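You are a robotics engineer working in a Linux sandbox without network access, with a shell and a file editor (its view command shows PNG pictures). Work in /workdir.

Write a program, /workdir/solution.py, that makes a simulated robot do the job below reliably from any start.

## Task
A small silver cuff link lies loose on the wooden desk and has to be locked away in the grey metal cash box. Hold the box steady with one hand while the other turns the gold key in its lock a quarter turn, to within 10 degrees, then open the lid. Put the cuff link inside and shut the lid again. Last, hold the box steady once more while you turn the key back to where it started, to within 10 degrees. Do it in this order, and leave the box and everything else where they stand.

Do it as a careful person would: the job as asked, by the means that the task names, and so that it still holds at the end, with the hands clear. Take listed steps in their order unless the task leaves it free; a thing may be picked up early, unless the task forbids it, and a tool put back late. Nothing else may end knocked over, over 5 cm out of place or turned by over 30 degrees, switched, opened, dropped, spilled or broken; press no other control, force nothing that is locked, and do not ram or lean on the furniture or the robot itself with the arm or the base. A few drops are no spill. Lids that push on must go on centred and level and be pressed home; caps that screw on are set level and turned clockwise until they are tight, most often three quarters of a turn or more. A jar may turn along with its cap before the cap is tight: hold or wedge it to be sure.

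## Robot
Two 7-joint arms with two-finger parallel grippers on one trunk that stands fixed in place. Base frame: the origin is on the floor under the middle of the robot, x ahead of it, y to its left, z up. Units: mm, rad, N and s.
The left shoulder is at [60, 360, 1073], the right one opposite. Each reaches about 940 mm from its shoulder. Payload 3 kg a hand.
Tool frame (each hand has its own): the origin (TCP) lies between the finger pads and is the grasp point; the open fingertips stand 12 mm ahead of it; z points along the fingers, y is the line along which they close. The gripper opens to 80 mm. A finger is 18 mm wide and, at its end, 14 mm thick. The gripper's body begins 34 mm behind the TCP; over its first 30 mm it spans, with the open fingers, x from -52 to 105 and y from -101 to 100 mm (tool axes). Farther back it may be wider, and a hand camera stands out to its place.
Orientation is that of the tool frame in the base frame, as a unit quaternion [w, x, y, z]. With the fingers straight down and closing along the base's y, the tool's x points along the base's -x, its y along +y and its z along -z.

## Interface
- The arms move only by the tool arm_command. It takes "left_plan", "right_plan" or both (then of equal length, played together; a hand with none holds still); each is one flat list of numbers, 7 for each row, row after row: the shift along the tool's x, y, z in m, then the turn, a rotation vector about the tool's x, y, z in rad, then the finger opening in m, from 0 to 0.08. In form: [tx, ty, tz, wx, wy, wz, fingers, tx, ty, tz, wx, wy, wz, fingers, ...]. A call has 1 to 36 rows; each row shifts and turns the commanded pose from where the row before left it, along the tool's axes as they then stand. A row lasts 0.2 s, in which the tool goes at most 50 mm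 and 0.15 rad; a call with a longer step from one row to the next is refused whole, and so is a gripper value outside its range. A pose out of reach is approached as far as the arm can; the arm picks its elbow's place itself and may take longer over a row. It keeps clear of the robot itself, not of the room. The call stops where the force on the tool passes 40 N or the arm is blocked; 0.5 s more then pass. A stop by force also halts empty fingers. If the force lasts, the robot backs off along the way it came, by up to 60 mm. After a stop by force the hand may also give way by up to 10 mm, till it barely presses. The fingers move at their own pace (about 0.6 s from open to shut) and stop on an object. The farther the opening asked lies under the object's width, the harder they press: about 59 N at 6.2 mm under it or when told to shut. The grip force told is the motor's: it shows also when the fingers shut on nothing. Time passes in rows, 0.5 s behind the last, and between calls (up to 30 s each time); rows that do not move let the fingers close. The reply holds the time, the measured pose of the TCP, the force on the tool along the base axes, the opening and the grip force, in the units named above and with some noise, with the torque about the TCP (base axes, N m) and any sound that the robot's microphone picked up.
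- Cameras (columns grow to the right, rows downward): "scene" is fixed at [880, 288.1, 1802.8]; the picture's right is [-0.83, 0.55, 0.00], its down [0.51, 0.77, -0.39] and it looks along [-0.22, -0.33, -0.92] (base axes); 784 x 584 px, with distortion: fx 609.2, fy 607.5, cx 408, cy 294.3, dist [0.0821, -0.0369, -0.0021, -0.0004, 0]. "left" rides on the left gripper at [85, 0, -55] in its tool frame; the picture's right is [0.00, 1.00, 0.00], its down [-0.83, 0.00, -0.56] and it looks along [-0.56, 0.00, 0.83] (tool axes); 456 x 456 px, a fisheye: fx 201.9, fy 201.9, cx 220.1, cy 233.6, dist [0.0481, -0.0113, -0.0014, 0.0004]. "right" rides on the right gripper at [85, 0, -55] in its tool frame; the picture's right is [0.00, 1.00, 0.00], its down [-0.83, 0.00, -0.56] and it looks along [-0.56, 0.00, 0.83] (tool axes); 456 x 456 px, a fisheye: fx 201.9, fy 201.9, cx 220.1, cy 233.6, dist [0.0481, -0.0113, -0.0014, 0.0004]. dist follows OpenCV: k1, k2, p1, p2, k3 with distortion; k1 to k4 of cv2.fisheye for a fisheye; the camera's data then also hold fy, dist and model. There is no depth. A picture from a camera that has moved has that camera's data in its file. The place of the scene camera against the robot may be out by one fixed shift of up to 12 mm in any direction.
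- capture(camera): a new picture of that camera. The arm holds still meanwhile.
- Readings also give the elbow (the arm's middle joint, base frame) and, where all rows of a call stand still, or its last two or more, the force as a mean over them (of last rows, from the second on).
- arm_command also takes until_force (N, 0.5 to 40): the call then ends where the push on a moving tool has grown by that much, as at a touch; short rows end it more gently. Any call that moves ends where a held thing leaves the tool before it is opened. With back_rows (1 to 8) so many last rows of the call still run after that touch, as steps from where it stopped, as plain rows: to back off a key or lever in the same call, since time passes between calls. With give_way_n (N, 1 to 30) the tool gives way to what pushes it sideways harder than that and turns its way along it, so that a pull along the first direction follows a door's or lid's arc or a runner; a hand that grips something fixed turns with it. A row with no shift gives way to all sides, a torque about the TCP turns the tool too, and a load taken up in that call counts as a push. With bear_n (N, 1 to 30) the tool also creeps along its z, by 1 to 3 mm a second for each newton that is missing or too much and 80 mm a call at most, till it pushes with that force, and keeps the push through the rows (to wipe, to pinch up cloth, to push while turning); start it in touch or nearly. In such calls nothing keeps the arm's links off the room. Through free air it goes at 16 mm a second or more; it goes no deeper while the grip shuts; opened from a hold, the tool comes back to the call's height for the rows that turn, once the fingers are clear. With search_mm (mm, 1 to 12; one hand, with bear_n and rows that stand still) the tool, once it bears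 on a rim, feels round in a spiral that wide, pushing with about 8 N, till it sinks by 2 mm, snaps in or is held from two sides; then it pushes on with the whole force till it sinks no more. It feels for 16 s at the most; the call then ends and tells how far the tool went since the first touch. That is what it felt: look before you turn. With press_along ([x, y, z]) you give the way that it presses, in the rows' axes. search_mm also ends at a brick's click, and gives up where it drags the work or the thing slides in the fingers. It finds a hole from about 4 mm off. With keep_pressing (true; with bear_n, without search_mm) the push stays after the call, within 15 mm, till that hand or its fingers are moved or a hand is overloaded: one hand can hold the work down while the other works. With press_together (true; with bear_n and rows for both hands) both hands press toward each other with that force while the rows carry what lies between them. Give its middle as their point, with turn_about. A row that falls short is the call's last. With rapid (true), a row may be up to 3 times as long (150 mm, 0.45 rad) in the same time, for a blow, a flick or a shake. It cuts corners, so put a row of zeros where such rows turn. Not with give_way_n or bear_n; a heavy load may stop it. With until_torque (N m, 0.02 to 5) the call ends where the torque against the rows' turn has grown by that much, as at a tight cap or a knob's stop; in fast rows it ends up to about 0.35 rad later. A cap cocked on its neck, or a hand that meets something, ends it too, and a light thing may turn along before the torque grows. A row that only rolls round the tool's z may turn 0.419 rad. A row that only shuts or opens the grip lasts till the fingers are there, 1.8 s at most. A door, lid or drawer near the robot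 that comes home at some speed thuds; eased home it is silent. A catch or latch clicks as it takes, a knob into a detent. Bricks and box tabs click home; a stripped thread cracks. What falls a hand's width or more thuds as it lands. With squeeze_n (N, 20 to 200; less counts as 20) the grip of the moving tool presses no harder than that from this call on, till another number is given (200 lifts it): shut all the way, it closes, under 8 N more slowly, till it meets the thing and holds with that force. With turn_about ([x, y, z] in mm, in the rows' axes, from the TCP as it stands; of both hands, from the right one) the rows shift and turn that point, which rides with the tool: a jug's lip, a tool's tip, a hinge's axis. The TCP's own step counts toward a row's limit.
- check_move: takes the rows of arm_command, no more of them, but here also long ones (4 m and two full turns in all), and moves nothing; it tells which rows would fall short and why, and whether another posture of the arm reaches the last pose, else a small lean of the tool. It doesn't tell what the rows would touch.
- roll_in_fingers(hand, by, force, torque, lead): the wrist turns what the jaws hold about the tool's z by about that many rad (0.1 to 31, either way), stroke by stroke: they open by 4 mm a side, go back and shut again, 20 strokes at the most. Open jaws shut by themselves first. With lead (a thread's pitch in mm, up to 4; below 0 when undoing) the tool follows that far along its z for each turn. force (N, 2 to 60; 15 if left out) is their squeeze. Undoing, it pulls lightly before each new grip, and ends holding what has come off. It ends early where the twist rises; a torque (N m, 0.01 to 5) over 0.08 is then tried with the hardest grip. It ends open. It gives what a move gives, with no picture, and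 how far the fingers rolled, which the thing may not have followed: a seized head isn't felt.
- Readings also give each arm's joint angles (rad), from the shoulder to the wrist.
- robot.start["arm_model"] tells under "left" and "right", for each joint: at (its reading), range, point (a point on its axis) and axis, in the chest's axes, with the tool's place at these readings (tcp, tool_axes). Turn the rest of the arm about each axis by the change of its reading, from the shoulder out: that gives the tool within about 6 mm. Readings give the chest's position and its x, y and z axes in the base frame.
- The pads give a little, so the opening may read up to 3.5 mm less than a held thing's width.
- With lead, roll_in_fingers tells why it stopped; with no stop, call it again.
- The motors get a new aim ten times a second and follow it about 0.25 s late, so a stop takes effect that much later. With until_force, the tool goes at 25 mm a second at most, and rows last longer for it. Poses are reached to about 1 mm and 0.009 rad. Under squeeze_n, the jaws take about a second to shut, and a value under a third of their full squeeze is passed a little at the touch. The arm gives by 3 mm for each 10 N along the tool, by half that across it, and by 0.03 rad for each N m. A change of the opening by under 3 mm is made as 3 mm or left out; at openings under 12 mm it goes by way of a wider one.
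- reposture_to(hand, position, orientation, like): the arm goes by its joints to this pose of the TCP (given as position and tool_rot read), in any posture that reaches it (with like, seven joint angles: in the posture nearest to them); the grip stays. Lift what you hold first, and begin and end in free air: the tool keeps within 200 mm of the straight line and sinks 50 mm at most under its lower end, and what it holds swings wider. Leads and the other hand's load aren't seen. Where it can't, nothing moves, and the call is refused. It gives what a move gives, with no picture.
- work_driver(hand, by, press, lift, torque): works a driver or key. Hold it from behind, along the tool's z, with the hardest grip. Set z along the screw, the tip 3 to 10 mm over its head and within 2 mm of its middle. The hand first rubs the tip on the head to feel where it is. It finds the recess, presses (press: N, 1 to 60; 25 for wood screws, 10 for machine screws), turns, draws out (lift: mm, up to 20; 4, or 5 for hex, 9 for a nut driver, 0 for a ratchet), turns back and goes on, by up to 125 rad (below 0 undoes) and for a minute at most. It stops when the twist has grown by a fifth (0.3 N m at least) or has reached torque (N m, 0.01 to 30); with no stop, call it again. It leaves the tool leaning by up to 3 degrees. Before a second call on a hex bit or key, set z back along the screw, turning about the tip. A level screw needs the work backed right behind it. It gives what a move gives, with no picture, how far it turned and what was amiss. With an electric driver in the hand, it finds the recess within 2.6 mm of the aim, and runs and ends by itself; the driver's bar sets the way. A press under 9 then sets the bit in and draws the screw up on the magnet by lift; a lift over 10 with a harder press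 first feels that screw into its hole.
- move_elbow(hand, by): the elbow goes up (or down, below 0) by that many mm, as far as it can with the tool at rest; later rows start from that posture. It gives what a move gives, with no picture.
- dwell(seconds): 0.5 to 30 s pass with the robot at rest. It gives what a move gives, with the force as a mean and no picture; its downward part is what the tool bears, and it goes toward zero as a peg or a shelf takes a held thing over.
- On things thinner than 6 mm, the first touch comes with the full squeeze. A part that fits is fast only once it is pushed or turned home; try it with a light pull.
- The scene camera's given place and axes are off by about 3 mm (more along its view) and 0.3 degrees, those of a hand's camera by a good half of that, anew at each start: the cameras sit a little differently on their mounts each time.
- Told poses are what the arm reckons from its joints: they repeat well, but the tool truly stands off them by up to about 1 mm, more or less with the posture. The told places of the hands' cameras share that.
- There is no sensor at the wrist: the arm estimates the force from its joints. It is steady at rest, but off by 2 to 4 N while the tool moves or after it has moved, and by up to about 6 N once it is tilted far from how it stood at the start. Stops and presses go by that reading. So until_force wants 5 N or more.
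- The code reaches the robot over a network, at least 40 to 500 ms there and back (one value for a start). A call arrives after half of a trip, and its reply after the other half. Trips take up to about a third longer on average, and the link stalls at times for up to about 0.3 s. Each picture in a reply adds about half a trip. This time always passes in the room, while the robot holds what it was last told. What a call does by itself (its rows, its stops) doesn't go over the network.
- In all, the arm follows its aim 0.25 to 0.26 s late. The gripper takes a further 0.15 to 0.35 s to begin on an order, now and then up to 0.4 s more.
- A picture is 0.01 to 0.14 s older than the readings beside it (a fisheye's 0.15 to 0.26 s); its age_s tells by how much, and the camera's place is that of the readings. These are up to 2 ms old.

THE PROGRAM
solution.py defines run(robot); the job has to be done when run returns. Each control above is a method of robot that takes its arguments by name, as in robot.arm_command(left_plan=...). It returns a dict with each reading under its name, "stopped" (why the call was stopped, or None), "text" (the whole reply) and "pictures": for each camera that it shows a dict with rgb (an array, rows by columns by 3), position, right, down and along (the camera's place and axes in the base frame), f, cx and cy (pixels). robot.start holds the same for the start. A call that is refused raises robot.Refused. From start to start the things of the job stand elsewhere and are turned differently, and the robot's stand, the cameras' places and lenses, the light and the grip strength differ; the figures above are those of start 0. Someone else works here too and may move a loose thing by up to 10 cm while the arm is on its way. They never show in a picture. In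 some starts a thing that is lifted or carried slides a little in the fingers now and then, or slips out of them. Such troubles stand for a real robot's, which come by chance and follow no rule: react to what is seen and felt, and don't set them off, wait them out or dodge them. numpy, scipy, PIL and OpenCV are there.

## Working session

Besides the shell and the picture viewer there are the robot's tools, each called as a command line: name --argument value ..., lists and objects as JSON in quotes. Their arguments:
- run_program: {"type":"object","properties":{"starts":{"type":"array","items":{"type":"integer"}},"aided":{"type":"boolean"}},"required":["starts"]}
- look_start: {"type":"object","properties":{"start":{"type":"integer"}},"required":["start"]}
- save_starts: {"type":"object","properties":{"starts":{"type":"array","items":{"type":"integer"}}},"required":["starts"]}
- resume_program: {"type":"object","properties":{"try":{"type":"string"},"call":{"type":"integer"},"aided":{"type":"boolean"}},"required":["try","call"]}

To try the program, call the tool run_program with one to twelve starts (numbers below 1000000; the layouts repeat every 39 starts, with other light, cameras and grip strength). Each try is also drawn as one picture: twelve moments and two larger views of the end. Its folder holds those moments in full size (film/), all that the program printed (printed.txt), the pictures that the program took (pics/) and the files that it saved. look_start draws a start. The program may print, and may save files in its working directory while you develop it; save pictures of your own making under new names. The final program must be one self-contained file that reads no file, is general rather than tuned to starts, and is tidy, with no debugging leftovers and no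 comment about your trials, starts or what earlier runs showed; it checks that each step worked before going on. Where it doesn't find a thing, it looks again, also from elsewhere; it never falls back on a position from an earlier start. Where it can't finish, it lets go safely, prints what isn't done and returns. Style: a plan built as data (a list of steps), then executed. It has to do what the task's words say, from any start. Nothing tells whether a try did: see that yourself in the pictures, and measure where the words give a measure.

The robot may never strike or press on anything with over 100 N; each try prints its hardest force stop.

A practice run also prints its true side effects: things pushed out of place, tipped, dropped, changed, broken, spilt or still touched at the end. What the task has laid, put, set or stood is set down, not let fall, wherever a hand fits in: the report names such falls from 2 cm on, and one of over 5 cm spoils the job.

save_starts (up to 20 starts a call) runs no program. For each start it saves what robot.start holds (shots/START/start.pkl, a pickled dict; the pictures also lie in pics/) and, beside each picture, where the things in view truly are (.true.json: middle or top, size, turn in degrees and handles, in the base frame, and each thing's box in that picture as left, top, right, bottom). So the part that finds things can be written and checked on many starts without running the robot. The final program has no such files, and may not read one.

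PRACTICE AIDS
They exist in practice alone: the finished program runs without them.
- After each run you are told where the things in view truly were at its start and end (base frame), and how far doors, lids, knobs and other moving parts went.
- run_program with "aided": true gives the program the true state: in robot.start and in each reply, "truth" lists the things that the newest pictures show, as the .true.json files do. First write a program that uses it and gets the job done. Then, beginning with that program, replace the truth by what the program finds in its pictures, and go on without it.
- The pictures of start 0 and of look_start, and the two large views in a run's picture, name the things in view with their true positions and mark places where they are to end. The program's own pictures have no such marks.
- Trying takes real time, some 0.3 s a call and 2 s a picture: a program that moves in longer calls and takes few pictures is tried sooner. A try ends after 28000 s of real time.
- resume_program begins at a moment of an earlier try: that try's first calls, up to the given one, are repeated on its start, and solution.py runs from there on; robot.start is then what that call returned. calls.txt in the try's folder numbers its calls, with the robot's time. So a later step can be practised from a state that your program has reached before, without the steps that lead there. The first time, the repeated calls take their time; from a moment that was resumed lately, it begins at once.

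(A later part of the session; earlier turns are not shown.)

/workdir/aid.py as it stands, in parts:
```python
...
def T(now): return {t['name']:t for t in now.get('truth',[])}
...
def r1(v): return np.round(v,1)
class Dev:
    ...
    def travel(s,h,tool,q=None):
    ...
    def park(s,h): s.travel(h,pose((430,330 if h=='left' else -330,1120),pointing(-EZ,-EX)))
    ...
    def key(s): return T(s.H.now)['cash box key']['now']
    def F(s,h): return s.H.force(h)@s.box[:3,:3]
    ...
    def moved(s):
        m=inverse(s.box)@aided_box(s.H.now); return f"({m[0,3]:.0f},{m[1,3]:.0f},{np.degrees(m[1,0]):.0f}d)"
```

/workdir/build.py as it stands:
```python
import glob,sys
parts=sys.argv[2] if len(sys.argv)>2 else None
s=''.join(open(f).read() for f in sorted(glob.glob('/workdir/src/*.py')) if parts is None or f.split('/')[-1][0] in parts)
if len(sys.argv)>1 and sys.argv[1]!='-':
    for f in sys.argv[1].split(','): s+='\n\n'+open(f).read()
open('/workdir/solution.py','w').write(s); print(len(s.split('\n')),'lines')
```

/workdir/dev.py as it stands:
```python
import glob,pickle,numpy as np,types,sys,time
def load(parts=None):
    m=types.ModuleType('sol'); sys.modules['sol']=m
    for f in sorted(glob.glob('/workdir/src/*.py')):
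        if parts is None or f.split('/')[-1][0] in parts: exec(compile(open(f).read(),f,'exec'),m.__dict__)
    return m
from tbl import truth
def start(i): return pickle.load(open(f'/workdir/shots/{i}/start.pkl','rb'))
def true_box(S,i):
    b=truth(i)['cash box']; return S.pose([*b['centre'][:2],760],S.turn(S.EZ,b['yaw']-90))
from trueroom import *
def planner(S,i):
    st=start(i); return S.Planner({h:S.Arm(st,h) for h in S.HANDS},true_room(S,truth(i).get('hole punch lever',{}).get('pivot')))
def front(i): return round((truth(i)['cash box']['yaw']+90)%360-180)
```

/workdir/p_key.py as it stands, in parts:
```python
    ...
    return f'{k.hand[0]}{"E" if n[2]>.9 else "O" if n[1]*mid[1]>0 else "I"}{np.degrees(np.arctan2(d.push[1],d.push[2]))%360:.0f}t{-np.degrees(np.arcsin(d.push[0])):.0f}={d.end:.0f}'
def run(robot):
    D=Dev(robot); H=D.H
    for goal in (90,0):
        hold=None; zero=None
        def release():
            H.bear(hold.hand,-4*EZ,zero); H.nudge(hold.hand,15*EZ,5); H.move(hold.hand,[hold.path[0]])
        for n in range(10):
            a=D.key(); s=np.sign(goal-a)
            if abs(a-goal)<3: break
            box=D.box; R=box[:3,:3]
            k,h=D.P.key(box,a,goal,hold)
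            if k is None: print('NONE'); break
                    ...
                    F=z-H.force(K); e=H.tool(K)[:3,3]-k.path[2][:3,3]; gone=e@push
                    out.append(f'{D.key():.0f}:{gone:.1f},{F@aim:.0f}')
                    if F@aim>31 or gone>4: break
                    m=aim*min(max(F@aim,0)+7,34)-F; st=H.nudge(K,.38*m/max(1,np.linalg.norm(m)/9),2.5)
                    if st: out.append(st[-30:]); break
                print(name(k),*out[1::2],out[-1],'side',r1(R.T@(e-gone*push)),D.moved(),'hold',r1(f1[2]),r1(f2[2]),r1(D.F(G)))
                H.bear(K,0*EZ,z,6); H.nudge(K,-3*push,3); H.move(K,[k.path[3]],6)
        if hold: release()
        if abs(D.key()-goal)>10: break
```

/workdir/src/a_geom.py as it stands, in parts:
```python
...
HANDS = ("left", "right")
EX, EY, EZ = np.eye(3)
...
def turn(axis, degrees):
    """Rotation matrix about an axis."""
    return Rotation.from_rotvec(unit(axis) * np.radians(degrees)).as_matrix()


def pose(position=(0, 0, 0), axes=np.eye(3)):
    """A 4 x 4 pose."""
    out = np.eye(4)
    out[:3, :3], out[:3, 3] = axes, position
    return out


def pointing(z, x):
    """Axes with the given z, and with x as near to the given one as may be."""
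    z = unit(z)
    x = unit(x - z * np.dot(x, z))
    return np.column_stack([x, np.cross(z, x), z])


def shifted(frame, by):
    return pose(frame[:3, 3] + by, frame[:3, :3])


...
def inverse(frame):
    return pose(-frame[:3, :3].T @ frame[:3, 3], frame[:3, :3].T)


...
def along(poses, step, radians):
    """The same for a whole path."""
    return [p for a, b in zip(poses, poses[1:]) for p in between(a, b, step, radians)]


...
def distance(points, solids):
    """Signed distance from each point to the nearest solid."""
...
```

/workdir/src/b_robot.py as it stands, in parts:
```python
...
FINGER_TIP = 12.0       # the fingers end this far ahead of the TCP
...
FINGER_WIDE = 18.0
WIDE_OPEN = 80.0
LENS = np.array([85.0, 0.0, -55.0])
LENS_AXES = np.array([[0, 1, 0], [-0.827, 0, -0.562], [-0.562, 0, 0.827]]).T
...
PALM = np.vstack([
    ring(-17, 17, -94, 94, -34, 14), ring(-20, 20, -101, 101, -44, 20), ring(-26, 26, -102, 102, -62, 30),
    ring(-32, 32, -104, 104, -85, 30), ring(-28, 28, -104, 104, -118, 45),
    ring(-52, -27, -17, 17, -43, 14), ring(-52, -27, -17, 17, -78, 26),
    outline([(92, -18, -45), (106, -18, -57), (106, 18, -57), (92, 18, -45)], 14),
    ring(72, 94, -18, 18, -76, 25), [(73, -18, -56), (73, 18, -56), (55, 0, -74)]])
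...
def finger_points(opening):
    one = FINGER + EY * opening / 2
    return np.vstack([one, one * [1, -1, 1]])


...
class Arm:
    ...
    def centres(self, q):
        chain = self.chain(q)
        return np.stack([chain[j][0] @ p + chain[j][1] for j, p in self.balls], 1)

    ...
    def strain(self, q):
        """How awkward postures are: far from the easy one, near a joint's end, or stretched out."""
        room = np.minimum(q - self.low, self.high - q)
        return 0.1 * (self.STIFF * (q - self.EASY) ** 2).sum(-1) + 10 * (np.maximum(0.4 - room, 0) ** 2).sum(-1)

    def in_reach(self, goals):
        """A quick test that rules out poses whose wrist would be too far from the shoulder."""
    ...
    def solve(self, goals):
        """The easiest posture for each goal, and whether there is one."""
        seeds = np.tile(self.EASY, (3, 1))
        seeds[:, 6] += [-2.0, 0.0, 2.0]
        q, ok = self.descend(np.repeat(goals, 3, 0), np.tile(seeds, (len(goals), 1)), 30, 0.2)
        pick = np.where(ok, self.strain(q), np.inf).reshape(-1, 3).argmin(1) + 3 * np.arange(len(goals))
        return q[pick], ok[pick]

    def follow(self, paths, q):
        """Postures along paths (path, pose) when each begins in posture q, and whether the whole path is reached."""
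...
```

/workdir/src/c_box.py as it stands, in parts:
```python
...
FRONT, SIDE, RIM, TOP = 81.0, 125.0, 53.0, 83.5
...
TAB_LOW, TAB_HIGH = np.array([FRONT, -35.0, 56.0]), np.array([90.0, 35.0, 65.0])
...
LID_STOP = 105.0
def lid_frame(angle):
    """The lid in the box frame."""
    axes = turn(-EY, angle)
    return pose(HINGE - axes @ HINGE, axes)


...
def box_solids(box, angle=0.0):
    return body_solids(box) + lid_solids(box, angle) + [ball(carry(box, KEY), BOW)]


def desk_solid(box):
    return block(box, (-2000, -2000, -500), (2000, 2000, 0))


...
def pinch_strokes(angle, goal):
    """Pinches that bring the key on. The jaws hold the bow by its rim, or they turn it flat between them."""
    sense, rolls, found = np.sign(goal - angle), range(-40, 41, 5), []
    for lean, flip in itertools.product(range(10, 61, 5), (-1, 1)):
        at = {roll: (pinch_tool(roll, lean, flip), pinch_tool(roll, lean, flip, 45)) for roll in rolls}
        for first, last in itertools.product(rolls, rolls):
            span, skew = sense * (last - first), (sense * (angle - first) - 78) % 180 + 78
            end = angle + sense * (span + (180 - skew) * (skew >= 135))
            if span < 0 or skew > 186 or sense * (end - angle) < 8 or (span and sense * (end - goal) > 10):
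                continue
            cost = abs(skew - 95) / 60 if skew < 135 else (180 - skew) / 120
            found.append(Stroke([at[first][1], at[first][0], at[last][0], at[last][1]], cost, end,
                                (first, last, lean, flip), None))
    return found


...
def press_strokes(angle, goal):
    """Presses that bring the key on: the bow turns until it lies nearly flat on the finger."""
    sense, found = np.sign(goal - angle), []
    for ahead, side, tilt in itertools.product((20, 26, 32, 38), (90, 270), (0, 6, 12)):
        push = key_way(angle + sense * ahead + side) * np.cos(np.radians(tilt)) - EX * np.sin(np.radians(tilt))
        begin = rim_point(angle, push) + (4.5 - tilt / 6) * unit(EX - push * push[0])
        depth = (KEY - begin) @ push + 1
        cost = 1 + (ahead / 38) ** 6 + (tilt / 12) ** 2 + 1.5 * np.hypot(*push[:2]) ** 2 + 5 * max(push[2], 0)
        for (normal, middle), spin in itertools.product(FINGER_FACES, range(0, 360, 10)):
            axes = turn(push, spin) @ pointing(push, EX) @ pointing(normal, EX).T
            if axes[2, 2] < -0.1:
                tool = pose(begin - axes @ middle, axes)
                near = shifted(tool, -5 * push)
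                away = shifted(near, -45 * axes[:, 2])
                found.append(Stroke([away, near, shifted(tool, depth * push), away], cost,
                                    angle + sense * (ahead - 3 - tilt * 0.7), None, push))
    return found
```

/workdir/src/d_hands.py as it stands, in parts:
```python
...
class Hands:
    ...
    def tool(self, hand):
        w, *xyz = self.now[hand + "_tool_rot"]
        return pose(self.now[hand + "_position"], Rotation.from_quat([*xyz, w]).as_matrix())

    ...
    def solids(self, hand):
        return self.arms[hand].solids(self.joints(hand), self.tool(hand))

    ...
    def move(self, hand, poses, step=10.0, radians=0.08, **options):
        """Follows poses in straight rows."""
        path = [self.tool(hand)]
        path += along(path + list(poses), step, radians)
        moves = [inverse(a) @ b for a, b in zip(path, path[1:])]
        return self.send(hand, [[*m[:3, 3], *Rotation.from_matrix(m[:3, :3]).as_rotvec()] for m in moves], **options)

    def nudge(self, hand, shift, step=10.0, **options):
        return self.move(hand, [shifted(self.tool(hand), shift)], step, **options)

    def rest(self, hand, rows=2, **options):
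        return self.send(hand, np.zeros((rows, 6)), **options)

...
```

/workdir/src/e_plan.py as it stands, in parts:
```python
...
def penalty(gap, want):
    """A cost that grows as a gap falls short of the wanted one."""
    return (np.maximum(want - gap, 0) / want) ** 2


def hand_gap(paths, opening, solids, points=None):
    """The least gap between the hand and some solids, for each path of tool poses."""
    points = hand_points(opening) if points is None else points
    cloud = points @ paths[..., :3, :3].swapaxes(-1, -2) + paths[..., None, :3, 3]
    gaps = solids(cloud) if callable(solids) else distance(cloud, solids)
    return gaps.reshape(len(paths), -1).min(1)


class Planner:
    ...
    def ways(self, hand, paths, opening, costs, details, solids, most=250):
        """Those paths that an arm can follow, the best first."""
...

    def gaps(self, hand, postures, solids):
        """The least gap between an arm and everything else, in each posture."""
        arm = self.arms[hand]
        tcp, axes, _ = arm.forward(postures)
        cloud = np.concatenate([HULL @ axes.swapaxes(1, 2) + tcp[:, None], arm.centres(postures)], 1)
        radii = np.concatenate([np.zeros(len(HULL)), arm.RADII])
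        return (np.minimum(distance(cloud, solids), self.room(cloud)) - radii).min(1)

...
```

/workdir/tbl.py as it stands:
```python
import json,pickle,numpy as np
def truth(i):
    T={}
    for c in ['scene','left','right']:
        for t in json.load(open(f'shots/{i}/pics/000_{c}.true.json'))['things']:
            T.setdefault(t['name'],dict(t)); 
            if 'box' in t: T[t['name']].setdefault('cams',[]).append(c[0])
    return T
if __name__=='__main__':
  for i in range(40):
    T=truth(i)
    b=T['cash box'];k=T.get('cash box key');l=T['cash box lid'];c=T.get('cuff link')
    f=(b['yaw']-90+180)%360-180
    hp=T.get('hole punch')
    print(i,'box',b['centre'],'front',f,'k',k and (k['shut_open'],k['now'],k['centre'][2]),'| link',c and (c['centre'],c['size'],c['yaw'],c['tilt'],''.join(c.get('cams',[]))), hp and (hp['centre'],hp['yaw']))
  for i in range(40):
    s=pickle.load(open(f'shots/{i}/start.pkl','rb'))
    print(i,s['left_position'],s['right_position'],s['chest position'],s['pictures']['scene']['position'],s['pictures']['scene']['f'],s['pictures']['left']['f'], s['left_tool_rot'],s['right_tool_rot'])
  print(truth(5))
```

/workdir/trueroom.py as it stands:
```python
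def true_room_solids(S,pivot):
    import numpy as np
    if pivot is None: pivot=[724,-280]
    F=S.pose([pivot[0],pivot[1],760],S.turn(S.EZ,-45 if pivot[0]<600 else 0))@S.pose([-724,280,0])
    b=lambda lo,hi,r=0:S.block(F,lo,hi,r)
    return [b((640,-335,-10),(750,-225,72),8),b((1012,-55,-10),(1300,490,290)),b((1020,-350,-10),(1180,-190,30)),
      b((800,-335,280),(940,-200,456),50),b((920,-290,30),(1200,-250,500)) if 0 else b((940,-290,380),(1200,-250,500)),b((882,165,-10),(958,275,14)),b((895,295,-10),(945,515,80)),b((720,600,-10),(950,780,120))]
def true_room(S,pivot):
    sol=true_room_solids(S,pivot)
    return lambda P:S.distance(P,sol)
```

run_program --starts '[82,11,1]' --aided true

```text
start 82: the program ran to its end; ended at 470 s after 283 calls; force stops 0; side effects: none; picture: runs/021_start82/film.png
truly, at the start (base frame, mm): cash box middle [707.0, 130.0, 787.0], turned -81.0 degrees; cash box key middle [611.0, 114.0, 793.0], turned to 0.0 degrees (shut 0.0, open 90.0); cash box lid middle [705.0, 129.0, 837.0], turned to -0.0 degrees (shut 0.0, open 105.0); cuff link middle [625.0, 313.0, 768.0], turned -122.0 degrees; hole punch lever middle [685.0, -280.0, 818.0], turned to -0.0 degrees (shut 0.0, open 16.0)
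truly, at the end (base frame, mm): cash box middle [707.0, 132.0, 787.0], turned -80.0 degrees; cash box lid middle [704.0, 131.0, 837.0], turned to -0.0 degrees (shut 0.0, open 105.0); gift receipt card middle [760.0, 201.0, 760.0], turned -93.0 degrees; invoice card middle [760.0, 345.0, 760.0], turned -86.0 degrees; ink pad middle [920.0, 220.0, 767.0], turned -90.0 degrees; donated stamp middle [920.0, 320.0, 800.0], turned -90.0 degrees; paid stamp middle [920.0, 405.0, 800.0], turned -90.0 degrees; sale ticket card middle [760.0, 490.0, 760.0], turned -91.0 degrees; hole punch lever middle [685.0, -280.0, 818.0], turned to -0.0 degrees (shut 0.0, open 16.0); hole punch middle [695.0, -280.0, 779.0], turned -90.0 degrees; sold stamp middle [920.0, 490.0, 800.0], turned -90.0 degrees; old cards drawer middle [1111.0, 153.0, 896.0], slid to 0.0 (shut 0.0, open 150.0); top drawer middle [768.0, -130.0, 538.0], slid to 0.0 (shut 0.0, open 315.0); thread drawer middle [1111.0, 153.0, 991.0], slid to 0.0 (shut 0.0, open 150.0); pins drawer middle [1111.0, 288.0, 896.0], slid to 0.0 (shut 0.0, open 150.0); spare drawer middle [1111.0, 153.0, 801.0], slid to 0.0 (shut 0.0, open 150.0)
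truly, parts that move: cash box key turns from 0 (shut) to 90 (open) degrees: 0 at the start, 0 to 48.1 on the way, 30.1 at the end; cash box lid turns from 0 (shut) to 105 (open) degrees: -0 at the start, -0 to -0 on the way, -0 at the end; hole punch lever turns from 0 (shut) to 16 (open) degrees: -0 at the start, -0 to -0 on the way, -0 at the end; pins drawer slides from 0 (shut) to 150 (open) mm: 0 at the start, 0 to 0 on the way, 0 at the end; old cards drawer slides from 0 (shut) to 150 (open) mm: 0 at the start, 0 to 0 on the way, 0 at the end; buttons drawer slides from 0 (shut) to 150 (open) mm: 0 at the start, 0 to 0 on the way, 0 at the end; thread drawer slides from 0 (shut) to 150 (open) mm: 0 at the start, 0 to 0 on the way, 0 at the end; adding machine plus key slides from 0 (shut) to 4 (open) mm: -0 at the start, -0 to -0 on the way, -0 at the end
rP0>30l20i=30 0>-0>29 w2,2 [-1.2  1.   2.1] None (0,0,-0d)
rO146t6=48 30:-8.2,0 30:-6.0,6 30:-4.9,13 30:-3.4,21 32:-2.0,27 47:1.1,32 47:1.1,32 side [0.6 2.7 1.7] (0,0,-0d) hold -0.1 0.2 [-0.5  8.4 29.4]
rP-35>15l20i=97 47>47>14 w21,2 [ 6.4  5.2 10.2] None (-0,-1,-0d)
rP15>30l20i=30 15>15>30 w2,2 [-1.6 -4.5  3.1] None (-1,-1,-0d)
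rO146t6=49 30:-8.4,1 30:-6.3,8 30:-5.2,16 30:-3.8,21 33:-2.3,28 46:0.7,32 46:0.7,32 side [1.2 2.7 1.7] (-0,-2,1d) hold -0.6 -0.4 [-1.8  8.7 30. ]
rP-35>15l20i=97 47>47>14 w21,2 [ 4.1 -0.5  6.8] None (-0,-2,-0d)
rP15>30l20i=30 14>15>29 w2,2 [-0.3 -2.7  4.6] None (-1,-1,-0d)
rO146t6=48 30:-8.3,0 30:-5.8,7 30:-5.0,13 30:-3.3,20 37:-1.3,27 48:1.3,32 48:1.3,32 side [1.5 2.9 1.8] (-1,-2,1d) hold -1.2 0.4 [-2.8  8.3 27.8]
rP-30>20l35o=98 48>48>20 w21,2 [2.8 1.4 5.1] None (-0,-2,1d)
rP20>30l20i=30 20>20>30 w2,2 [-0.3 -3.9  2.2] None (-0,-2,1d)

start 11: the program ran to its end; ended at 525 s after 339 calls; force stops 0; side effects: none; picture: runs/021_start11/film.png
truly, at the start (base frame, mm): cash box middle [764.0, 24.0, 786.0], turned -178.0 degrees; cash box key middle [761.0, 122.0, 793.0], turned to 0.0 degrees (shut 0.0, open 90.0); cash box lid middle [764.0, 27.0, 836.0], turned to -0.0 degrees (shut 0.0, open 105.0); cuff link middle [696.0, 385.0, 768.0], turned 87.0 degrees; hole punch lever middle [685.0, -280.0, 818.0], turned to -0.0 degrees (shut 0.0, open 16.0); hole punch middle [695.0, -280.0, 779.0], turned -90.0 degrees
truly, at the end (base frame, mm): cash box middle [764.0, 25.0, 787.0], turned -178.0 degrees; cash box lid middle [764.0, 27.0, 836.0], turned to -0.0 degrees (shut 0.0, open 105.0); cuff link middle [696.0, 385.0, 768.0], turned 87.0 degrees; gift receipt card middle [760.0, 200.0, 760.0], turned -93.0 degrees; ink pad middle [920.0, 220.0, 767.0], turned -90.0 degrees; invoice card middle [760.0, 345.0, 760.0], turned -86.0 degrees; donated stamp middle [920.0, 320.0, 800.0], turned -90.0 degrees; paid stamp middle [920.0, 405.0, 800.0], turned -90.0 degrees; hole punch lever middle [685.0, -280.0, 818.0], turned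 to -0.0 degrees (shut 0.0, open 16.0); sale ticket card middle [760.0, 490.0, 760.0], turned -91.0 degrees; hole punch middle [695.0, -280.0, 779.0], turned -90.0 degrees; thread spool middle [1080.0, 118.0, 986.0], turned -98.0 degrees; thread spool middle [1082.0, 151.0, 986.0], turned -87.0 degrees; blocks drawer middle [1112.0, 18.0, 896.0], slid to -0.0 (shut 0.0, open 150.0); spare drawer middle [1111.0, 153.0, 801.0], slid to 0.0 (shut 0.0, open 150.0); thread spool middle [1079.0, 188.0, 986.0], turned -96.0 degrees
truly, parts that move: cash box key turns from 0 (shut) to 90 (open) degrees: 0 at the start, 0 to 71.3 on the way, 24.9 at the end; cash box lid turns from 0 (shut) to 105 (open) degrees: -0 at the start, -0 to -0 on the way, -0 at the end; hole punch lever turns from 0 (shut) to 16 (open) degrees: -0 at the start, -0 to -0 on the way, -0 at the end; blocks drawer slides from 0 (shut) to 150 (open) mm: -0 at the start, -0 to -0 on the way, -0 at the end; slides drawer slides from 0 (shut) to 150 (open) mm: 0 at the start, 0 to 0 on the way, 0 at the end; stamps drawer slides from 0 (shut) to 150 (open) mm: 0 at the start, 0 to 0 on the way, 0 at the end; adding machine plus key slides from 0 (shut) to 4 (open) mm: -0 at the start, -0 to -0 on the way, -0 at the end; adding machine minus key slides from 0 (shut) to 4 (open) mm: -0 at the start, -0 to -0 on the way, -0 at the end
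travel left 3 None [ 0.16  0.   -0.16 -0.    0.01  0.01 -0.01]
lP-5>25l35o=25 0>-0>22 w3,2 [-0.9 -0.2  4.9] None (0,0,0d)
lO138t6=41 22:-8.4,-1 22:-6.3,7 22:-5.2,13 22:-3.8,21 24:-2.5,27 37:0.3,30 37:0.6,32 side [1.  2.8 2.4] (0,0,0d) hold 14.4 13.8 [-2.7  7.5 30.1]
lO147t6=50 37:-6.8,0 37:-5.1,7 37:-4.0,13 37:-3.1,21 38:-1.8,27 47:0.3,30 47:0.6,33 side [1.  3.3 2. ] (0,0,0d) hold 29.9 30.6 [-2.5  6.7 29.9]
lE169t6=72 47:-8.7,-1 47:-6.6,6 47:-5.3,11 47:-3.9,17 47:-2.9,22 47:-1.9,26 64:1.3,29 71:3.3,31 71:3.3,31 side [1.2 2.8 0.4] (0,0,0d) hold -0.3 0.3 [-0.9 -0.6 30.3]
travel right 4 None [-0.02  0.02  0.01 -0.02 -0.11  0.01  0.1 ]
lP-15>10l35o=96 71>71>10 w21,2 [2.4 3.4 4.7] None (1,-0,0d)
lP5>25l35o=25 10>5>25 w2,2 [-2.3  2.5 -0.6] None (1,-0,0d)
lO141t6=44 25:-7.4,0 25:-6.0,7 25:-4.9,14 25:-3.5,20 28:-2.0,28 40:0.3,30 40:0.9,32 side [0.2 1.9 1.5] (1,-0,0d) hold 16.4 16.5 [-4.2  6.9 31.9]
lE162t6=65 40:-8.2,0 40:-6.2,4 40:-5.0,9 40:-3.8,15 40:-2.5,21 40:-1.5,26 60:2.1,28 64:3.7,32 64:3.7,32 side [1.  2.4 0.7] (1,1,0d) hold 1.5 -1.8 [-3.4 -0.1 29.8]
lP-15>15l35o=94 64>64>14 w21,2 [2.8 7.9 9.9] None (1,-0,0d)
lP10>25l35o=25 14>9>25 w2,2 [ 0.9 -3.5  1.1] None (1,-0,0d)

start 1: the program ran to its end; ended at 362 s after 264 calls; force stops 0; side effects: none; picture: runs/021_start1/film.png
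truly, at the start (base frame, mm): cash box middle [775.0, -13.0, 786.0], turned 7.0 degrees; cash box key middle [788.0, -110.0, 793.0], turned to 0.0 degrees (shut 0.0, open 90.0); cash box lid middle [775.0, -15.0, 836.0], turned to -0.0 degrees (shut 0.0, open 105.0); cuff link middle [668.0, 479.0, 768.0], turned -55.0 degrees; hole punch lever middle [685.0, -280.0, 818.0], turned to -0.0 degrees (shut 0.0, open 16.0); hole punch middle [695.0, -280.0, 779.0], turned -90.0 degrees
truly, at the end (base frame, mm): cash box middle [775.0, -12.0, 787.0], turned 7.0 degrees; cash box lid middle [775.0, -14.0, 836.0], turned to -0.0 degrees (shut 0.0, open 105.0); cuff link middle [668.0, 479.0, 768.0], turned -55.0 degrees; hole punch lever middle [685.0, -280.0, 818.0], turned to -0.0 degrees (shut 0.0, open 16.0); hole punch middle [695.0, -280.0, 779.0], turned -90.0 degrees; gift receipt card middle [760.0, 200.0, 760.0], turned -93.0 degrees; desk lamp middle [991.0, -270.0, 988.0], turned -90.0 degrees; top drawer middle [768.0, -130.0, 538.0], slid to 0.0 (shut 0.0, open 315.0); ink pad middle [920.0, 220.0, 767.0], turned -90.0 degrees; invoice card middle [760.0, 345.0, 760.0], turned -86.0 degrees; desk lamp switch middle [1063.0, -317.0, 782.0], slid to -0.0 (shut 0.0, open 2.0); stamps drawer middle [1112.0, 18.0, 801.0], slid to 0.0 (shut 0.0, open 150.0); blocks drawer middle [1112.0, 18.0, 896.0], slid to 0.0 (shut 0.0, open 150.0); donated stamp middle [920.0, 320.0, 800.0], turned -90.0 degrees; slides drawer middle [1112.0, 18.0, 991.0], slid to 0.0 (shut 0.0, open 150.0); second drawer middle [768.0, -130.0, 442.0], slid to 0.0 (shut 0.0, open 315.0)
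truly, parts that move: cash box key turns from 0 (shut) to 90 (open) degrees: 0 at the start, 0 to 87.7 on the way, 0.4 at the end; cash box lid turns from 0 (shut) to 105 (open) degrees: -0 at the start, -0 to -0 on the way, -0 at the end; hole punch lever turns from 0 (shut) to 16 (open) degrees: -0 at the start, -0 to -0 on the way, -0 at the end; thread drawer slides from 0 (shut) to 150 (open) mm: 0 at the start, 0 to 0 on the way, 0 at the end; slides drawer slides from 0 (shut) to 150 (open) mm: 0 at the start, 0 to 0 on the way, 0 at the end; old cards drawer slides from 0 (shut) to 150 (open) mm: 0 at the start, 0 to 0 on the way, 0 at the end; buttons drawer slides from 0 (shut) to 150 (open) mm: 0 at the start, 0 to 0 on the way, 0 at the end; blocks drawer slides from 0 (shut) to 150 (open) mm: 0 at the start, 0 to 0 on the way, 0 at the end
travel right 3 None [ 0.14 -0.   -0.14 -0.01 -0.04  0.    0.04]
rE128t12=27 0:-9.0,0 0:-6.7,8 0:-4.1,17 22:-1.3,23 30:2.0,29 31:3.0,31 side [0.6 3.3 4. ] (-1,1,1d) hold -1.4 -1.1 [-0.6 -1.3 29.3]
travel right 3 None [-0.11  0.    0.12  0.    0.05 -0.   -0.05]
rE153t12=51 31:-9.4,1 31:-5.6,8 31:-4.4,16 45:-1.3,22 53:1.0,29 54:1.5,31 side [0.3 3.3 1.6] (-1,1,1d) hold -2.8 -1.7 [ 2.4  5.3 26.1]
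rE176t6=78 54:-8.5,0 54:-6.9,8 55:-5.0,14 60:-3.9,19 71:-2.2,27 78:-1.1,32 78:-1.1,32 side [-0.2  2.4  0.2] (-1,1,1d) hold -1.3 -1.6 [ 1.2  4.  25.3]
rP-25>-15l15i=88 78>78>88 w21,21 [0.6 7.5 0.9] None (-1,0,1d)
rE158t6=75 88:-6.8,-1 88:-5.2,7 88:-4.8,16 73:-3.0,19 71:-2.6,26 68:-1.7,31 side [ 0.3 -1.1 -0.5] (-1,0,1d) hold -1.0 -2.4 [ 2.5  3.3 26.1]
rP-15>-25l15i=58 68>68>58 w21,21 [ 1.8  6.4 -0.4] None (-1,0,0d)
rP-15>-25l15i=48 58>58>48 w21,21 [0.4 4.7 1. ] None (-1,0,0d)
rP-15>-25l15i=38 48>47>37 w20,20 [1.3 2.4 1.7] None (-1,0,0d)
rP-5>-5l10i=-5 37>-0>-0 w3,3 [-1.4  3.4  0.9] None (-1,0,0d)
```

```bash
cd /workdir
python3 - <<'E'
s=open('src/c_box.py').read()
s=s.replace('''            span, skew = sense * (last - first), (sense * (angle - first) - 78) % 180 + 78
            end = angle + sense * (span + (180 - skew) * (skew >= 135))
            if span < 0 or skew > 186 or sense * (end - angle) < 8 or (span and sense * (end - goal) > 10):
                continue
            cost = abs(skew - 95) / 60 if skew < 135 else (180 - skew) / 120
''','''            span, skew = sense * (last - first), (sense * (angle - first) - 85) % 180 + 85
            end = angle + sense * (span + (180 - skew) * (skew >= 135))
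            slips = skew < 112 and skew - span < 78
            if span < 0 or skew > 186 or slips or sense * (end - angle) < 8 or (span and sense * (end - goal) > 10):
                continue
            cost = max(115 - skew, 0) / 7 + 0.5 if skew < 135 else (180 - skew) / 120
''')
s=s.replace("angle + sense * (ahead - 3 - tilt * 0.7), None, push))","angle + sense * (ahead - 9 - tilt / 12), None, push))")
s+='''

# The lid is swung by its handle, with the hand turning along, or by one finger under the tab, with the other
# finger behind the lid to catch it where it tips over. A swing has a tool pose for each of the lid's angles.

Swing = collections.namedtuple("Swing", "path cost angles pinched")

HANDLE_OPEN = 36.0


def handle_swings(widest):
    angles, found = np.linspace(0, widest, 8), []
    for y, tilt, flip in itertools.product((-32, 0, 32), range(-45, 46, 15), (-1, 1)):
        axes = turn(EX, tilt) @ pointing(-EZ, flip * EY)
        grip = pose((0, y - 8 * axes[1, 2], TOP + 1 - (finger_points(0) @ axes[2]).min()), axes)
        path = [lid_frame(angle) @ grip for angle in angles]
        found.append(Swing([path[0] @ pose(-45 * EZ), *path, path[-1] @ pose(-35 * EZ)],
                           (tilt / 45) ** 2, angles, True))
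    return found


def tab_swings(widest):
    angles, found = np.array([-1.5, 6, *np.linspace(20, widest - 7 * (widest == LID_STOP), 6)]), []
    ends = (-12, 0, 15, 30) if widest == LID_STOP else (-45, -30, -15, 0, 15)
    for y, first, last, tilt, flip in itertools.product((-23, 23), (15, 25, 35, 45), ends, range(-45, 46, 15), (-1, 1)):
        path = []
        for angle in angles:
            pitch = np.interp(angle, (0, angles[-1]), (first, last))
            axes = turn(-EY, pitch) @ turn(EZ, tilt) @ pointing(-EX, flip * EY)
            corner = FINGER_WIDE / 2 * abs(np.sin(np.radians(tilt)))
            deep = np.interp(angle, (6, 20), (6.8 / np.cos(np.radians(pitch)) - corner, 24))
            pad = np.array([0, -np.sign(axes[2, 1]) * WIDE_OPEN / 2, FINGER_TIP - deep / np.cos(np.radians(tilt))])
            path.append(lid_frame(angle) @ pose(np.array([TAB_HIGH[0], y, TAB_LOW[2]]) - axes @ pad, axes))
        found.append(Swing([path[0] @ pose(-45 * EZ), *path, path[-1] @ pose(-50 * EZ)],
                           0.5 + (tilt / 45) ** 2 + ((first - 25) / 30) ** 2 + (last / 45) ** 2, angles, False))
    return found
'''
open('src/c_box.py','w').write(s)
s=open('src/e_plan.py').read()
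j=s.index('    def gaps(')
s=s[:j]+'''    def lid_ways(self, hand, box, widest):
        """Ways to swing the lid open so far."""
        here, found = np.eye(4), []
        for swings, opening in ((handle_swings(widest), HANDLE_OPEN), (tab_swings(widest), WIDE_OPEN)):
            paths = np.array([s.path for s in swings])
            gaps = np.min([hand_gap(paths[:, k + 1, None], opening, box_solids(here, angle) + [desk_solid(here)], PALM)
                           for k, angle in enumerate(swings[0].angles)], 0)
            keep = np.flatnonzero(gaps > 4)
            costs = np.array([s.cost for s in swings]) + 3 * penalty(gaps, 12)
            found += self.ways(hand, box @ paths[keep], opening, costs[keep], [swings[i] for i in keep],
                               box_solids(box) + [desk_solid(box)])
        return sorted(found, key=lambda way: way.cost)

'''+s[j:]
open('src/e_plan.py','w').write(s)
E
cat > t_lid.py <<'E'
from dev import *
S=load()
for i in map(int,sys.argv[1:]):
    P=planner(S,i); B=true_box(S,i); t=time.time(); out=f'{i:2} x{B[0,3]:.0f} f{front(i):4}'
    for w in (105,72):
        out+=f' |{w}'
        for h in S.HANDS:
            W=P.lid_ways(h,B,w)
            for p in (True,False):
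                c=[x.cost for x in W if x.detail.pinched==p]
                if c: out+=f' {h[0]}{"H" if p else "T"}{c[0]:.1f}'
    print(out,flush=True)
E
export OMP_NUM_THREADS=1; (timeout 550 python3 t_lid.py $(seq 0 19) > /tmp/a.txt 2>&1 &  timeout 550 python3 t_lid.py $(seq 20 38) > /tmp/b.txt 2>&1; wait); cat /tmp/a.txt /tmp/b.txt
```

```text
 0 x793 f 119 |105 |72 lT0.8 rH2.7 rT0.8
 1 x775 f -83 |105 rT3.6 |72 lH0.2 rH1.4 rT3.4
 2 x848 f-178 |105 |72 lT2.2 rT1.5
 3 x809 f -71 |105 |72 lH0.6 rH0.6 rT7.8
 4 x707 f-171 |105 |72 lT0.8 rT0.9
 5 x741 f -25 |105 |72 lH0.9 rH0.2
 6 x723 f -87 |105 |72 lH0.1 rT1.3
 7 x742 f  77 |105 lT0.9 |72 lH2.0 lT0.6 rH2.2
 8 x823 f 104 |105 |72 lT1.0 rH1.7
 9 x831 f-131 |105 |72 lH3.3 lT0.9 rT2.0
10 x713 f  -7 |105 |72 lH0.5 rH0.4
11 x764 f  92 |105 |72 lH2.7 lT0.6 rH0.8
12 x841 f -94 |105 |72 lH0.3 rT2.8
13 x738 f-117 |105 lT0.8 |72 lH0.2 lT0.7 rT1.2
14 x866 f  68 |105 |72 lH1.5 lT7.6
15 x806 f-115 |105 lT1.4 |72 lH0.8 lT1.3 rT1.3
16 x750 f  20 |105 |72 lH0.3 rH1.7
17 x820 f  96 |105 |72 lT0.9 rH3.4
18 x895 f 108 |105 |72 rH2.9
19 x848 f 162 |105 |72 lT2.3 rT1.4
20 x761 f  80 |105 |72 lT0.9
21 x755 f-106 |105 |72 lH0.1
22 x756 f -92 |105 |72 lH0.1 rT1.1
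23 x792 f -98 |105 |72 lH0.3
24 x809 f 130 |105 |72 lT1.3 rH2.1 rT0.7
25 x657 f 149 |105 rT0.7 |72 lT1.1 rT0.7
26 x840 f 135 |105 |72 lT1.3 rT1.5
27 x791 f  12 |105 |72 lH0.4
28 x705 f 127 |105 |72 lT0.8 rH2.2 rT0.6
29 x751 f 111 |105 |72 lT0.7 rH1.6 rT0.9
30 x678 f 151 |105 rT1.4 |72 lT1.0 rT0.6
31 x718 f -75 |105 rT2.9 |72 lH0.2 rH1.0 rT2.5
32 x664 f-151 |105 lT0.7 |72 lH1.7 lT0.7 rT1.1
33 x857 f  81 |105 |72 lT4.2 rH3.3
34 x733 f  39 |105 |72 lH0.2 rH1.0
35 x748 f-108 |105 |72 lH0.1
36 x704 f-112 |105 lT2.1 |72 lH0.1 lT2.0 rT2.5
37 x831 f -87 |105 |72 lH0.3
38 x796 f -94 |105 |72 lH0.1 rT1.3
```

```bash
cd /workdir; cat > t_x.py <<'E'
from dev import *
S=load(); I=np.eye(4); np.set_printoptions(precision=2,suppress=True,linewidth=170)
i=int(sys.argv[1]); P=planner(S,i); B=true_box(S,i); h=sys.argv[2]; A=P.arms[h]
print(A.low,A.high)
for name,swings,op in (('H',S.handle_swings(105),36),('T',S.tab_swings(105),80)):
    paths=np.array([s.path for s in swings])
    gaps=np.array([S.hand_gap(paths[:,k+1,None],op,S.box_solids(I,a)+[S.desk_solid(I)],S.PALM) for k,a in enumerate(swings[0].angles)])
    print(name,len(paths),'clear',(gaps>4).sum(1),(gaps>4).all(0).sum())
    k=(gaps>4).all(0); W=B@paths[k]; r=A.in_reach(W); print(' reach',r.sum(0),r.all(1).sum()); W=W[r.all(1)]
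    if not len(W): continue
    g=S.hand_gap(W,op,P.room); print(' room',(g>4).sum())
    ok=A.solve(W.reshape(-1,4,4))[1].reshape(len(W),-1); print(' ik',ok.sum(0),ok.all(1).sum())
    q,ok=A.solve(W[:,0]); Q,good=A.follow(W,q); print(' follow',good.sum())
    c=A.centres(Q.reshape(-1,7)); gd=(S.distance(c,S.box_solids(B)+[S.desk_solid(B)])-A.RADII).reshape(len(W),-1).min(1); print(' desk',(gd[good]>4).sum())
E
python3 t_x.py 21 left; python3 t_x.py 11 left; python3 t_x.py 11 right;  python3 t_x.py 21 right
```

```text
[-2.86 -1.73 -2.86  0.62 -2.86 -0.58 -3.65] [2.86 1.73 2.86 3.04 2.86 3.12 2.08]
H 42 clear [36 36 36 36 36 36 36  0] 0
 reach [0 0 0 0 0 0 0 0 0 0] 0
T 448 clear [208 302 168 184 192 204 212 224] 120
 reach [ 0  0  4 14 23 52 60 60 60 60] 0
[-2.86 -1.73 -2.86  0.62 -2.86 -0.58 -3.65] [2.86 1.73 2.86 3.04 2.86 3.12 2.08]
H 42 clear [36 36 36 36 36 36 36  0] 0
 reach [0 0 0 0 0 0 0 0 0 0] 0
T 448 clear [208 302 168 184 192 204 212 224] 120
 reach [120 120 120 120 113  98  58  25   5   5] 5
 room 5
 ik [5 5 5 5 5 5 5 5 5 5] 5
 follow 0
 desk 0
[-2.86 -1.73 -2.86  0.62 -2.86 -0.58 -3.65] [2.86 1.73 2.86 3.04 2.86 3.12 2.08]
H 42 clear [36 36 36 36 36 36 36  0] 0
 reach [0 0 0 0 0 0 0 0 0 0] 0
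T 448 clear [208 302 168 184 192 204 212 224] 120
 reach [  0   0   0   0  10  37  70  93 106  97] 0
[-2.86 -1.73 -2.86  0.62 -2.86 -0.58 -3.65] [2.86 1.73 2.86 3.04 2.86 3.12 2.08]
H 42 clear [36 36 36 36 36 36 36  0] 0
 reach [0 0 0 0 0 0 0 0 0 0] 0
T 448 clear [208 302 168 184 192 204 212 224] 120
 reach [120 120 120 120 120 114  69  21   0   0] 0
```

```bash
cd /workdir; python3 - <<'E'
s=open('p_key.py').read()
s=s.replace('''def run(robot):
    D=Dev(robot); H=D.H
    for goal in (90,0):
''','''def turnkey(D,goal):
    H=D.H
    if 1:
''').replace("        if abs(D.key()-goal)>10: break\n","")
open('p_key.py','w').write(s)
E
cat > p_x.py <<'E'
def lid(D): return T(D.H.now).get('cash box lid',{}).get('now')
def run(robot):
    D=Dev(robot); H=D.H; turnkey(D,90); box=D.box; pics=[]
    for h in HANDS: D.park(h)
    W=sorted([w for h in HANDS for w in D.P.lid_ways(h,box,72)],key=lambda w:w.cost)
    for pinched in (True,False):
        w=next((w for w in W if w.detail.pinched==pinched),None)
        if w is None: continue
        h=w.hand; o=HANDS[h=='left']; H.grip(h,w.opening); D.travel(h,w.path[0],w.postures[0]); print('lid',h,pinched,round(w.cost,1))
        if pinched:
            path=along([H.tool(h),*w.path[1:-1]],1000,1); path=[H.tool(h)]+path; moves=[inverse(a)@b for a,b in zip(path,path[1:])]
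            r=robot.check_move(**{h+'_plan':[float(v) for m in moves for v in [*m[:3,3]/1000,*Rotation.from_matrix(m[:3,:3]).as_rotvec(),.036]]}); print({k:v for k,v in r.items() if k!='truth'})
            H.move(h,[shifted(w.path[1],5*EZ)],6); H.nudge(h,-10*EZ,1,until_force=6); print('touch',r1(H.tool(h)[:3,3]-w.path[1][:3,3]))
            H.move(h,[w.path[1]],2); print('w',H.grip(h,0))
        else: H.move(h,[w.path[1]@pose(-8*EZ)],6); H.move(h,[w.path[1]],3); print(r1(D.F(h)))
        for p,a in zip(w.path[2:-1],w.detail.angles[1:]):
            st=H.move(h,[p],8); print(f'{a:.0f}/{lid(D)}',r1(D.F(h)),st or '',end=' ')
        print(D.moved())
        if pinched:
            D.lid=72
            for eye in ((150,0,230),(90,0,150)):
                best=None
                for hd in range(0,360,30):
                  for dy in (-60,0,60):
                    c=np.array(eye)+[0,dy,0]; A=pointing(np.array([0,0,30])-c,turn(EZ,hd)@EX)@LENS_AXES.T; t=box@pose(c-A@LENS,A)
                    q,ok=H.arms[o].solve(t[None])
                    if ok[0]:
                        g=min(D.P.gaps(o,q,box_solids(box,72)+[desk_solid(box)]+H.solids(h))[0],40)-10*H.arms[o].strain(q)[0]
                        if best is None or g>best[0]: best=(g,t,q[0])
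                if best and best[0]>5: D.travel(o,best[1],best[2]); H.rest(o); pics.append(robot.capture(camera=o)['pictures'][o])
            pics.append(robot.capture(camera='scene')['pictures']['scene']); D.park(o); D.lid=0
        st=H.move(h,list(w.path[-3:0:-1]),8); print('shut',lid(D),st,r1(D.F(h)),H.now['text'][-200:]); H.grip(h,w.opening); H.move(h,[w.path[0]],6); D.park(h)
    pickle.dump((box,pics),open('shots.pkl','wb')); turnkey(D,0)
E
python3 build.py trueroom.py,aid.py,p_key.py,p_x.py
```

```text
754 lines
```

run_program --starts '[11]' --aided true

```text
start 11: the program ran to its end; ended at 626 s after 417 calls; force stops 0; side effects: none; picture: runs/022_start11/film.png
truly, at the start (base frame, mm): cash box middle [764.0, 24.0, 786.0], turned -178.0 degrees; cash box key middle [761.0, 122.0, 793.0], turned to 0.0 degrees (shut 0.0, open 90.0); cash box lid middle [764.0, 27.0, 836.0], turned to -0.0 degrees (shut 0.0, open 105.0); cuff link middle [696.0, 385.0, 768.0], turned 87.0 degrees; hole punch lever middle [685.0, -280.0, 818.0], turned to -0.0 degrees (shut 0.0, open 16.0); hole punch middle [695.0, -280.0, 779.0], turned -90.0 degrees
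truly, at the end (base frame, mm): cash box middle [764.0, 24.0, 787.0], turned -178.0 degrees; cash box key middle [760.0, 122.0, 793.0], turned to 0.0 degrees (shut 0.0, open 90.0); cash box lid middle [764.0, 26.0, 836.0], turned to -0.0 degrees (shut 0.0, open 105.0); cuff link middle [696.0, 385.0, 768.0], turned 87.0 degrees; gift receipt card middle [760.0, 200.0, 760.0], turned -93.0 degrees; ink pad middle [920.0, 220.0, 767.0], turned -90.0 degrees; invoice card middle [760.0, 345.0, 760.0], turned -86.0 degrees; donated stamp middle [920.0, 320.0, 800.0], turned -90.0 degrees; paid stamp middle [920.0, 405.0, 800.0], turned -90.0 degrees; hole punch lever middle [685.0, -280.0, 818.0], turned to -0.0 degrees (shut 0.0, open 16.0); sale ticket card middle [760.0, 490.0, 760.0], turned -91.0 degrees; hole punch middle [695.0, -280.0, 779.0], turned -90.0 degrees; spare drawer middle [1111.0, 153.0, 801.0], slid to 0.0 (shut 0.0, open 150.0); thread spool middle [1079.0, 188.0, 986.0], turned -96.0 degrees; thread spool middle [1082.0, 151.0, 986.0], turned -87.0 degrees; thread spool middle [1080.0, 118.0, 986.0], turned -98.0 degrees
truly, parts that move: cash box key turns from 0 (shut) to 90 (open) degrees: 0 at the start, 0 to 58.5 on the way, 0 at the end; cash box lid turns from 0 (shut) to 105 (open) degrees: -0 at the start, -0 to 73.7 on the way, -0 at the end; hole punch lever turns from 0 (shut) to 16 (open) degrees: -0 at the start, -0 to -0 on the way, -0 at the end; blocks drawer slides from 0 (shut) to 150 (open) mm: -0 at the start, -0 to -0 on the way, -0 at the end; slides drawer slides from 0 (shut) to 150 (open) mm: 0 at the start, 0 to 0 on the way, 0 at the end; stamps drawer slides from 0 (shut) to 150 (open) mm: 0 at the start, 0 to 0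 on the way, 0 at the end; adding machine plus key slides from 0 (shut) to 4 (open) mm: -0 at the start, -0 to -0 on the way, -0 at the end; adding machine minus key slides from 0 (shut) to 4 (open) mm: -0 at the start, -0 to -0 on the way, -0 at the end
=40 23:-7.9,1 23:-6.2,8 23:-5.0,16 23:-4.0,23 26:-2.6,29 38:-0.2,29 39:0.2,32 side [1.5 2.6 2.1] (0,0,0d) hold 13.5 13.4 [-2.3  6.8 29.2]
lE161t12=61 39:-8.3,-1 39:-6.9,6 39:-5.6,12 39:-4.5,16 39:-3.2,22 39:-2.1,26 40:-0.8,31 41:-0.6,33 side [0.4 1.7 0.5] (0,0,0d) hold -1.1 0.1 [-1.5 -0.4 28.7]
lE164t12=64 42:-8.3,1 42:-6.3,8 42:-5.2,13 42:-4.0,18 42:-2.8,24 42:-1.8,29 43:-1.2,32 43:-1.2,32 side [0.1 2.  0.5] (0,0,0d) hold 28.7 28.7 [-1.1  1.1 28.4]
lE165t12=65 43:-8.9,0 43:-6.6,7 43:-5.3,11 43:-4.4,16 43:-2.9,22 44:-1.8,27 44:-1.0,31 44:-1.0,31 side [0.7 1.9 0.4] (0,0,0d) hold 28.9 28.6 [-1.9 -0.2 28.3]
lE166t12=66 44:-9.0,-0 44:-6.6,5 44:-5.3,11 44:-3.9,17 45:-2.7,23 45:-1.5,27 46:-0.8,31 46:-0.8,31 side [0.7 2.  0.3] (0,1,0d) hold 28.5 28.2 [-3.  -2.2 29.1]
lE168t12=68 46:-8.9,0 46:-6.7,4 46:-5.3,9 46:-4.2,15 46:-2.9,21 47:-1.8,25 47:-0.8,30 48:-0.4,31 side [0.1 1.9 0.4] (0,1,0d) hold 30.2 30.4 [-0.1  1.1 28.4]
lE171t12=71 49:-9.3,0 49:-6.7,5 49:-5.3,11 49:-4.3,16 49:-3.0,21 50:-1.9,26 50:-0.8,31 50:-0.3,32 side [0.6 2.4 0.2] (0,1,0d) hold 28.6 28.5 [ 0.3 -0.  28. ]
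lE173t12=73 51:-9.0,-1 51:-6.8,5 51:-5.4,11 51:-4.6,15 51:-3.4,20 51:-2.1,26 51:-0.9,31 51:-0.9,31 side [0.4 1.4 0.1] (0,1,0d) hold 28.6 28.4 [-2.   0.3 27.6]
lE174t12=74 52:-9.2,0 52:-6.4,4 52:-5.3,10 52:-4.2,16 52:-2.9,20 52:-1.6,27 53:-0.4,30 57:0.5,32 57:0.5,32 side [ 1.2  2.  -0. ] (0,1,0d) hold 28.8 28.0 [-1.9  0.7 28.1]
lid right True 0.8
{'stopped': None, 'text': 'every row is in reach', 'every row is in reach': '', 'pictures': {}}
touch [-0.1  0.3 -1.9]
w 7.6
10/8.2 [ 1.3  1.4 -6.1]  21/22.2 [-3.8  0.8 -6.3]  31/32.8 [-3.  -4.1 -7.8]  41/43.3 [-3.2 -1.2 -7.8]  51/54.1 [ -0.1  -1.2 -10.4]  62/64.2 [-2.1 -0.3 -8.8]  72/73.7 [ -1.4  -2.6 -10.1]  (-2,1,0d)
shut 0.9 None [-1.8  0.4 -6.4] ow: [323.0, -205.9, 1191.0]
right joints allow a turn about the tool's z of: [1.745, -4.538]
chest position: [-0.0, -0.0, 1073.2]
chest axes: [[1.0, 0.0, 0.0], [0.0, 1.0, 0.0001], [0.0, -0.0001, 1.0]]
lid left False 0.6
[ 1.7 -1.3 -1.2]
6/6.2 [ 2.7 -0.6 -2.3]  20/20.0 [ 2.5  0.6 -0.8]  30/30.9 [ 0.1 -1.6 -3.4]  41/41.5 [-0.   1.7 -0.5]  51/52.3 [ 1.3 -0.3 -1.2]  62/62.6 [1.4 0.2 1.1]  72/73.2 [ 0.7 -0.2 -0.9]  (0,0,0d)
shut -0.0 None [ 0.8 -1.   1. ] , -377.2, 1381.9]
left joints allow a turn about the tool's z of: [3.84, -2.793]
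chest position: [-0.1, 0.1, 1073.2]
chest axes: [[1.0, 0.0, 0.0001], [0.0, 1.0, 0.0], [-0.0001, 0.0, 1.0]]
heard: click
lP20>-5l35o=-5 58>19>-0 w2,3 [0.1 3.6 0.2] None (0,0,0d)
```

```bash
cd /workdir
ls runs/022_start11 runs/022_start11/pics; python3 -c "
import pickle,cv2,numpy as np
box,pics=pickle.load(open('runs/022_start11/shots.pkl','rb'))
print(len(pics),[p['rgb'].shape for p in pics],pics[0].keys())
ims=[cv2.resize(p['rgb'][:,:,::-1],(760,760),interpolation=cv2.INTER_CUBIC) for p in pics[:2]]
cv2.imwrite('v/a.jpg',np.hstack(ims))
"
```

```text
runs/022_start11:
calls.txt
film
film.png
pics
printed.txt
shots.pkl
solution.py

runs/022_start11/pics:
000_left.json
000_left.png
000_right.json
000_right.png
000_scene.json
000_scene.png
406_left.json
406_left.png
410_left.json
410_left.png
411_scene.json
411_scene.png
3 [(456, 456, 3), (456, 456, 3), (584, 784, 3)] dict_keys(['position', 'right', 'down', 'along', 'f', 'cx', 'cy', 'fy', 'dist', 'model', 'age_s', 'rgb'])
```

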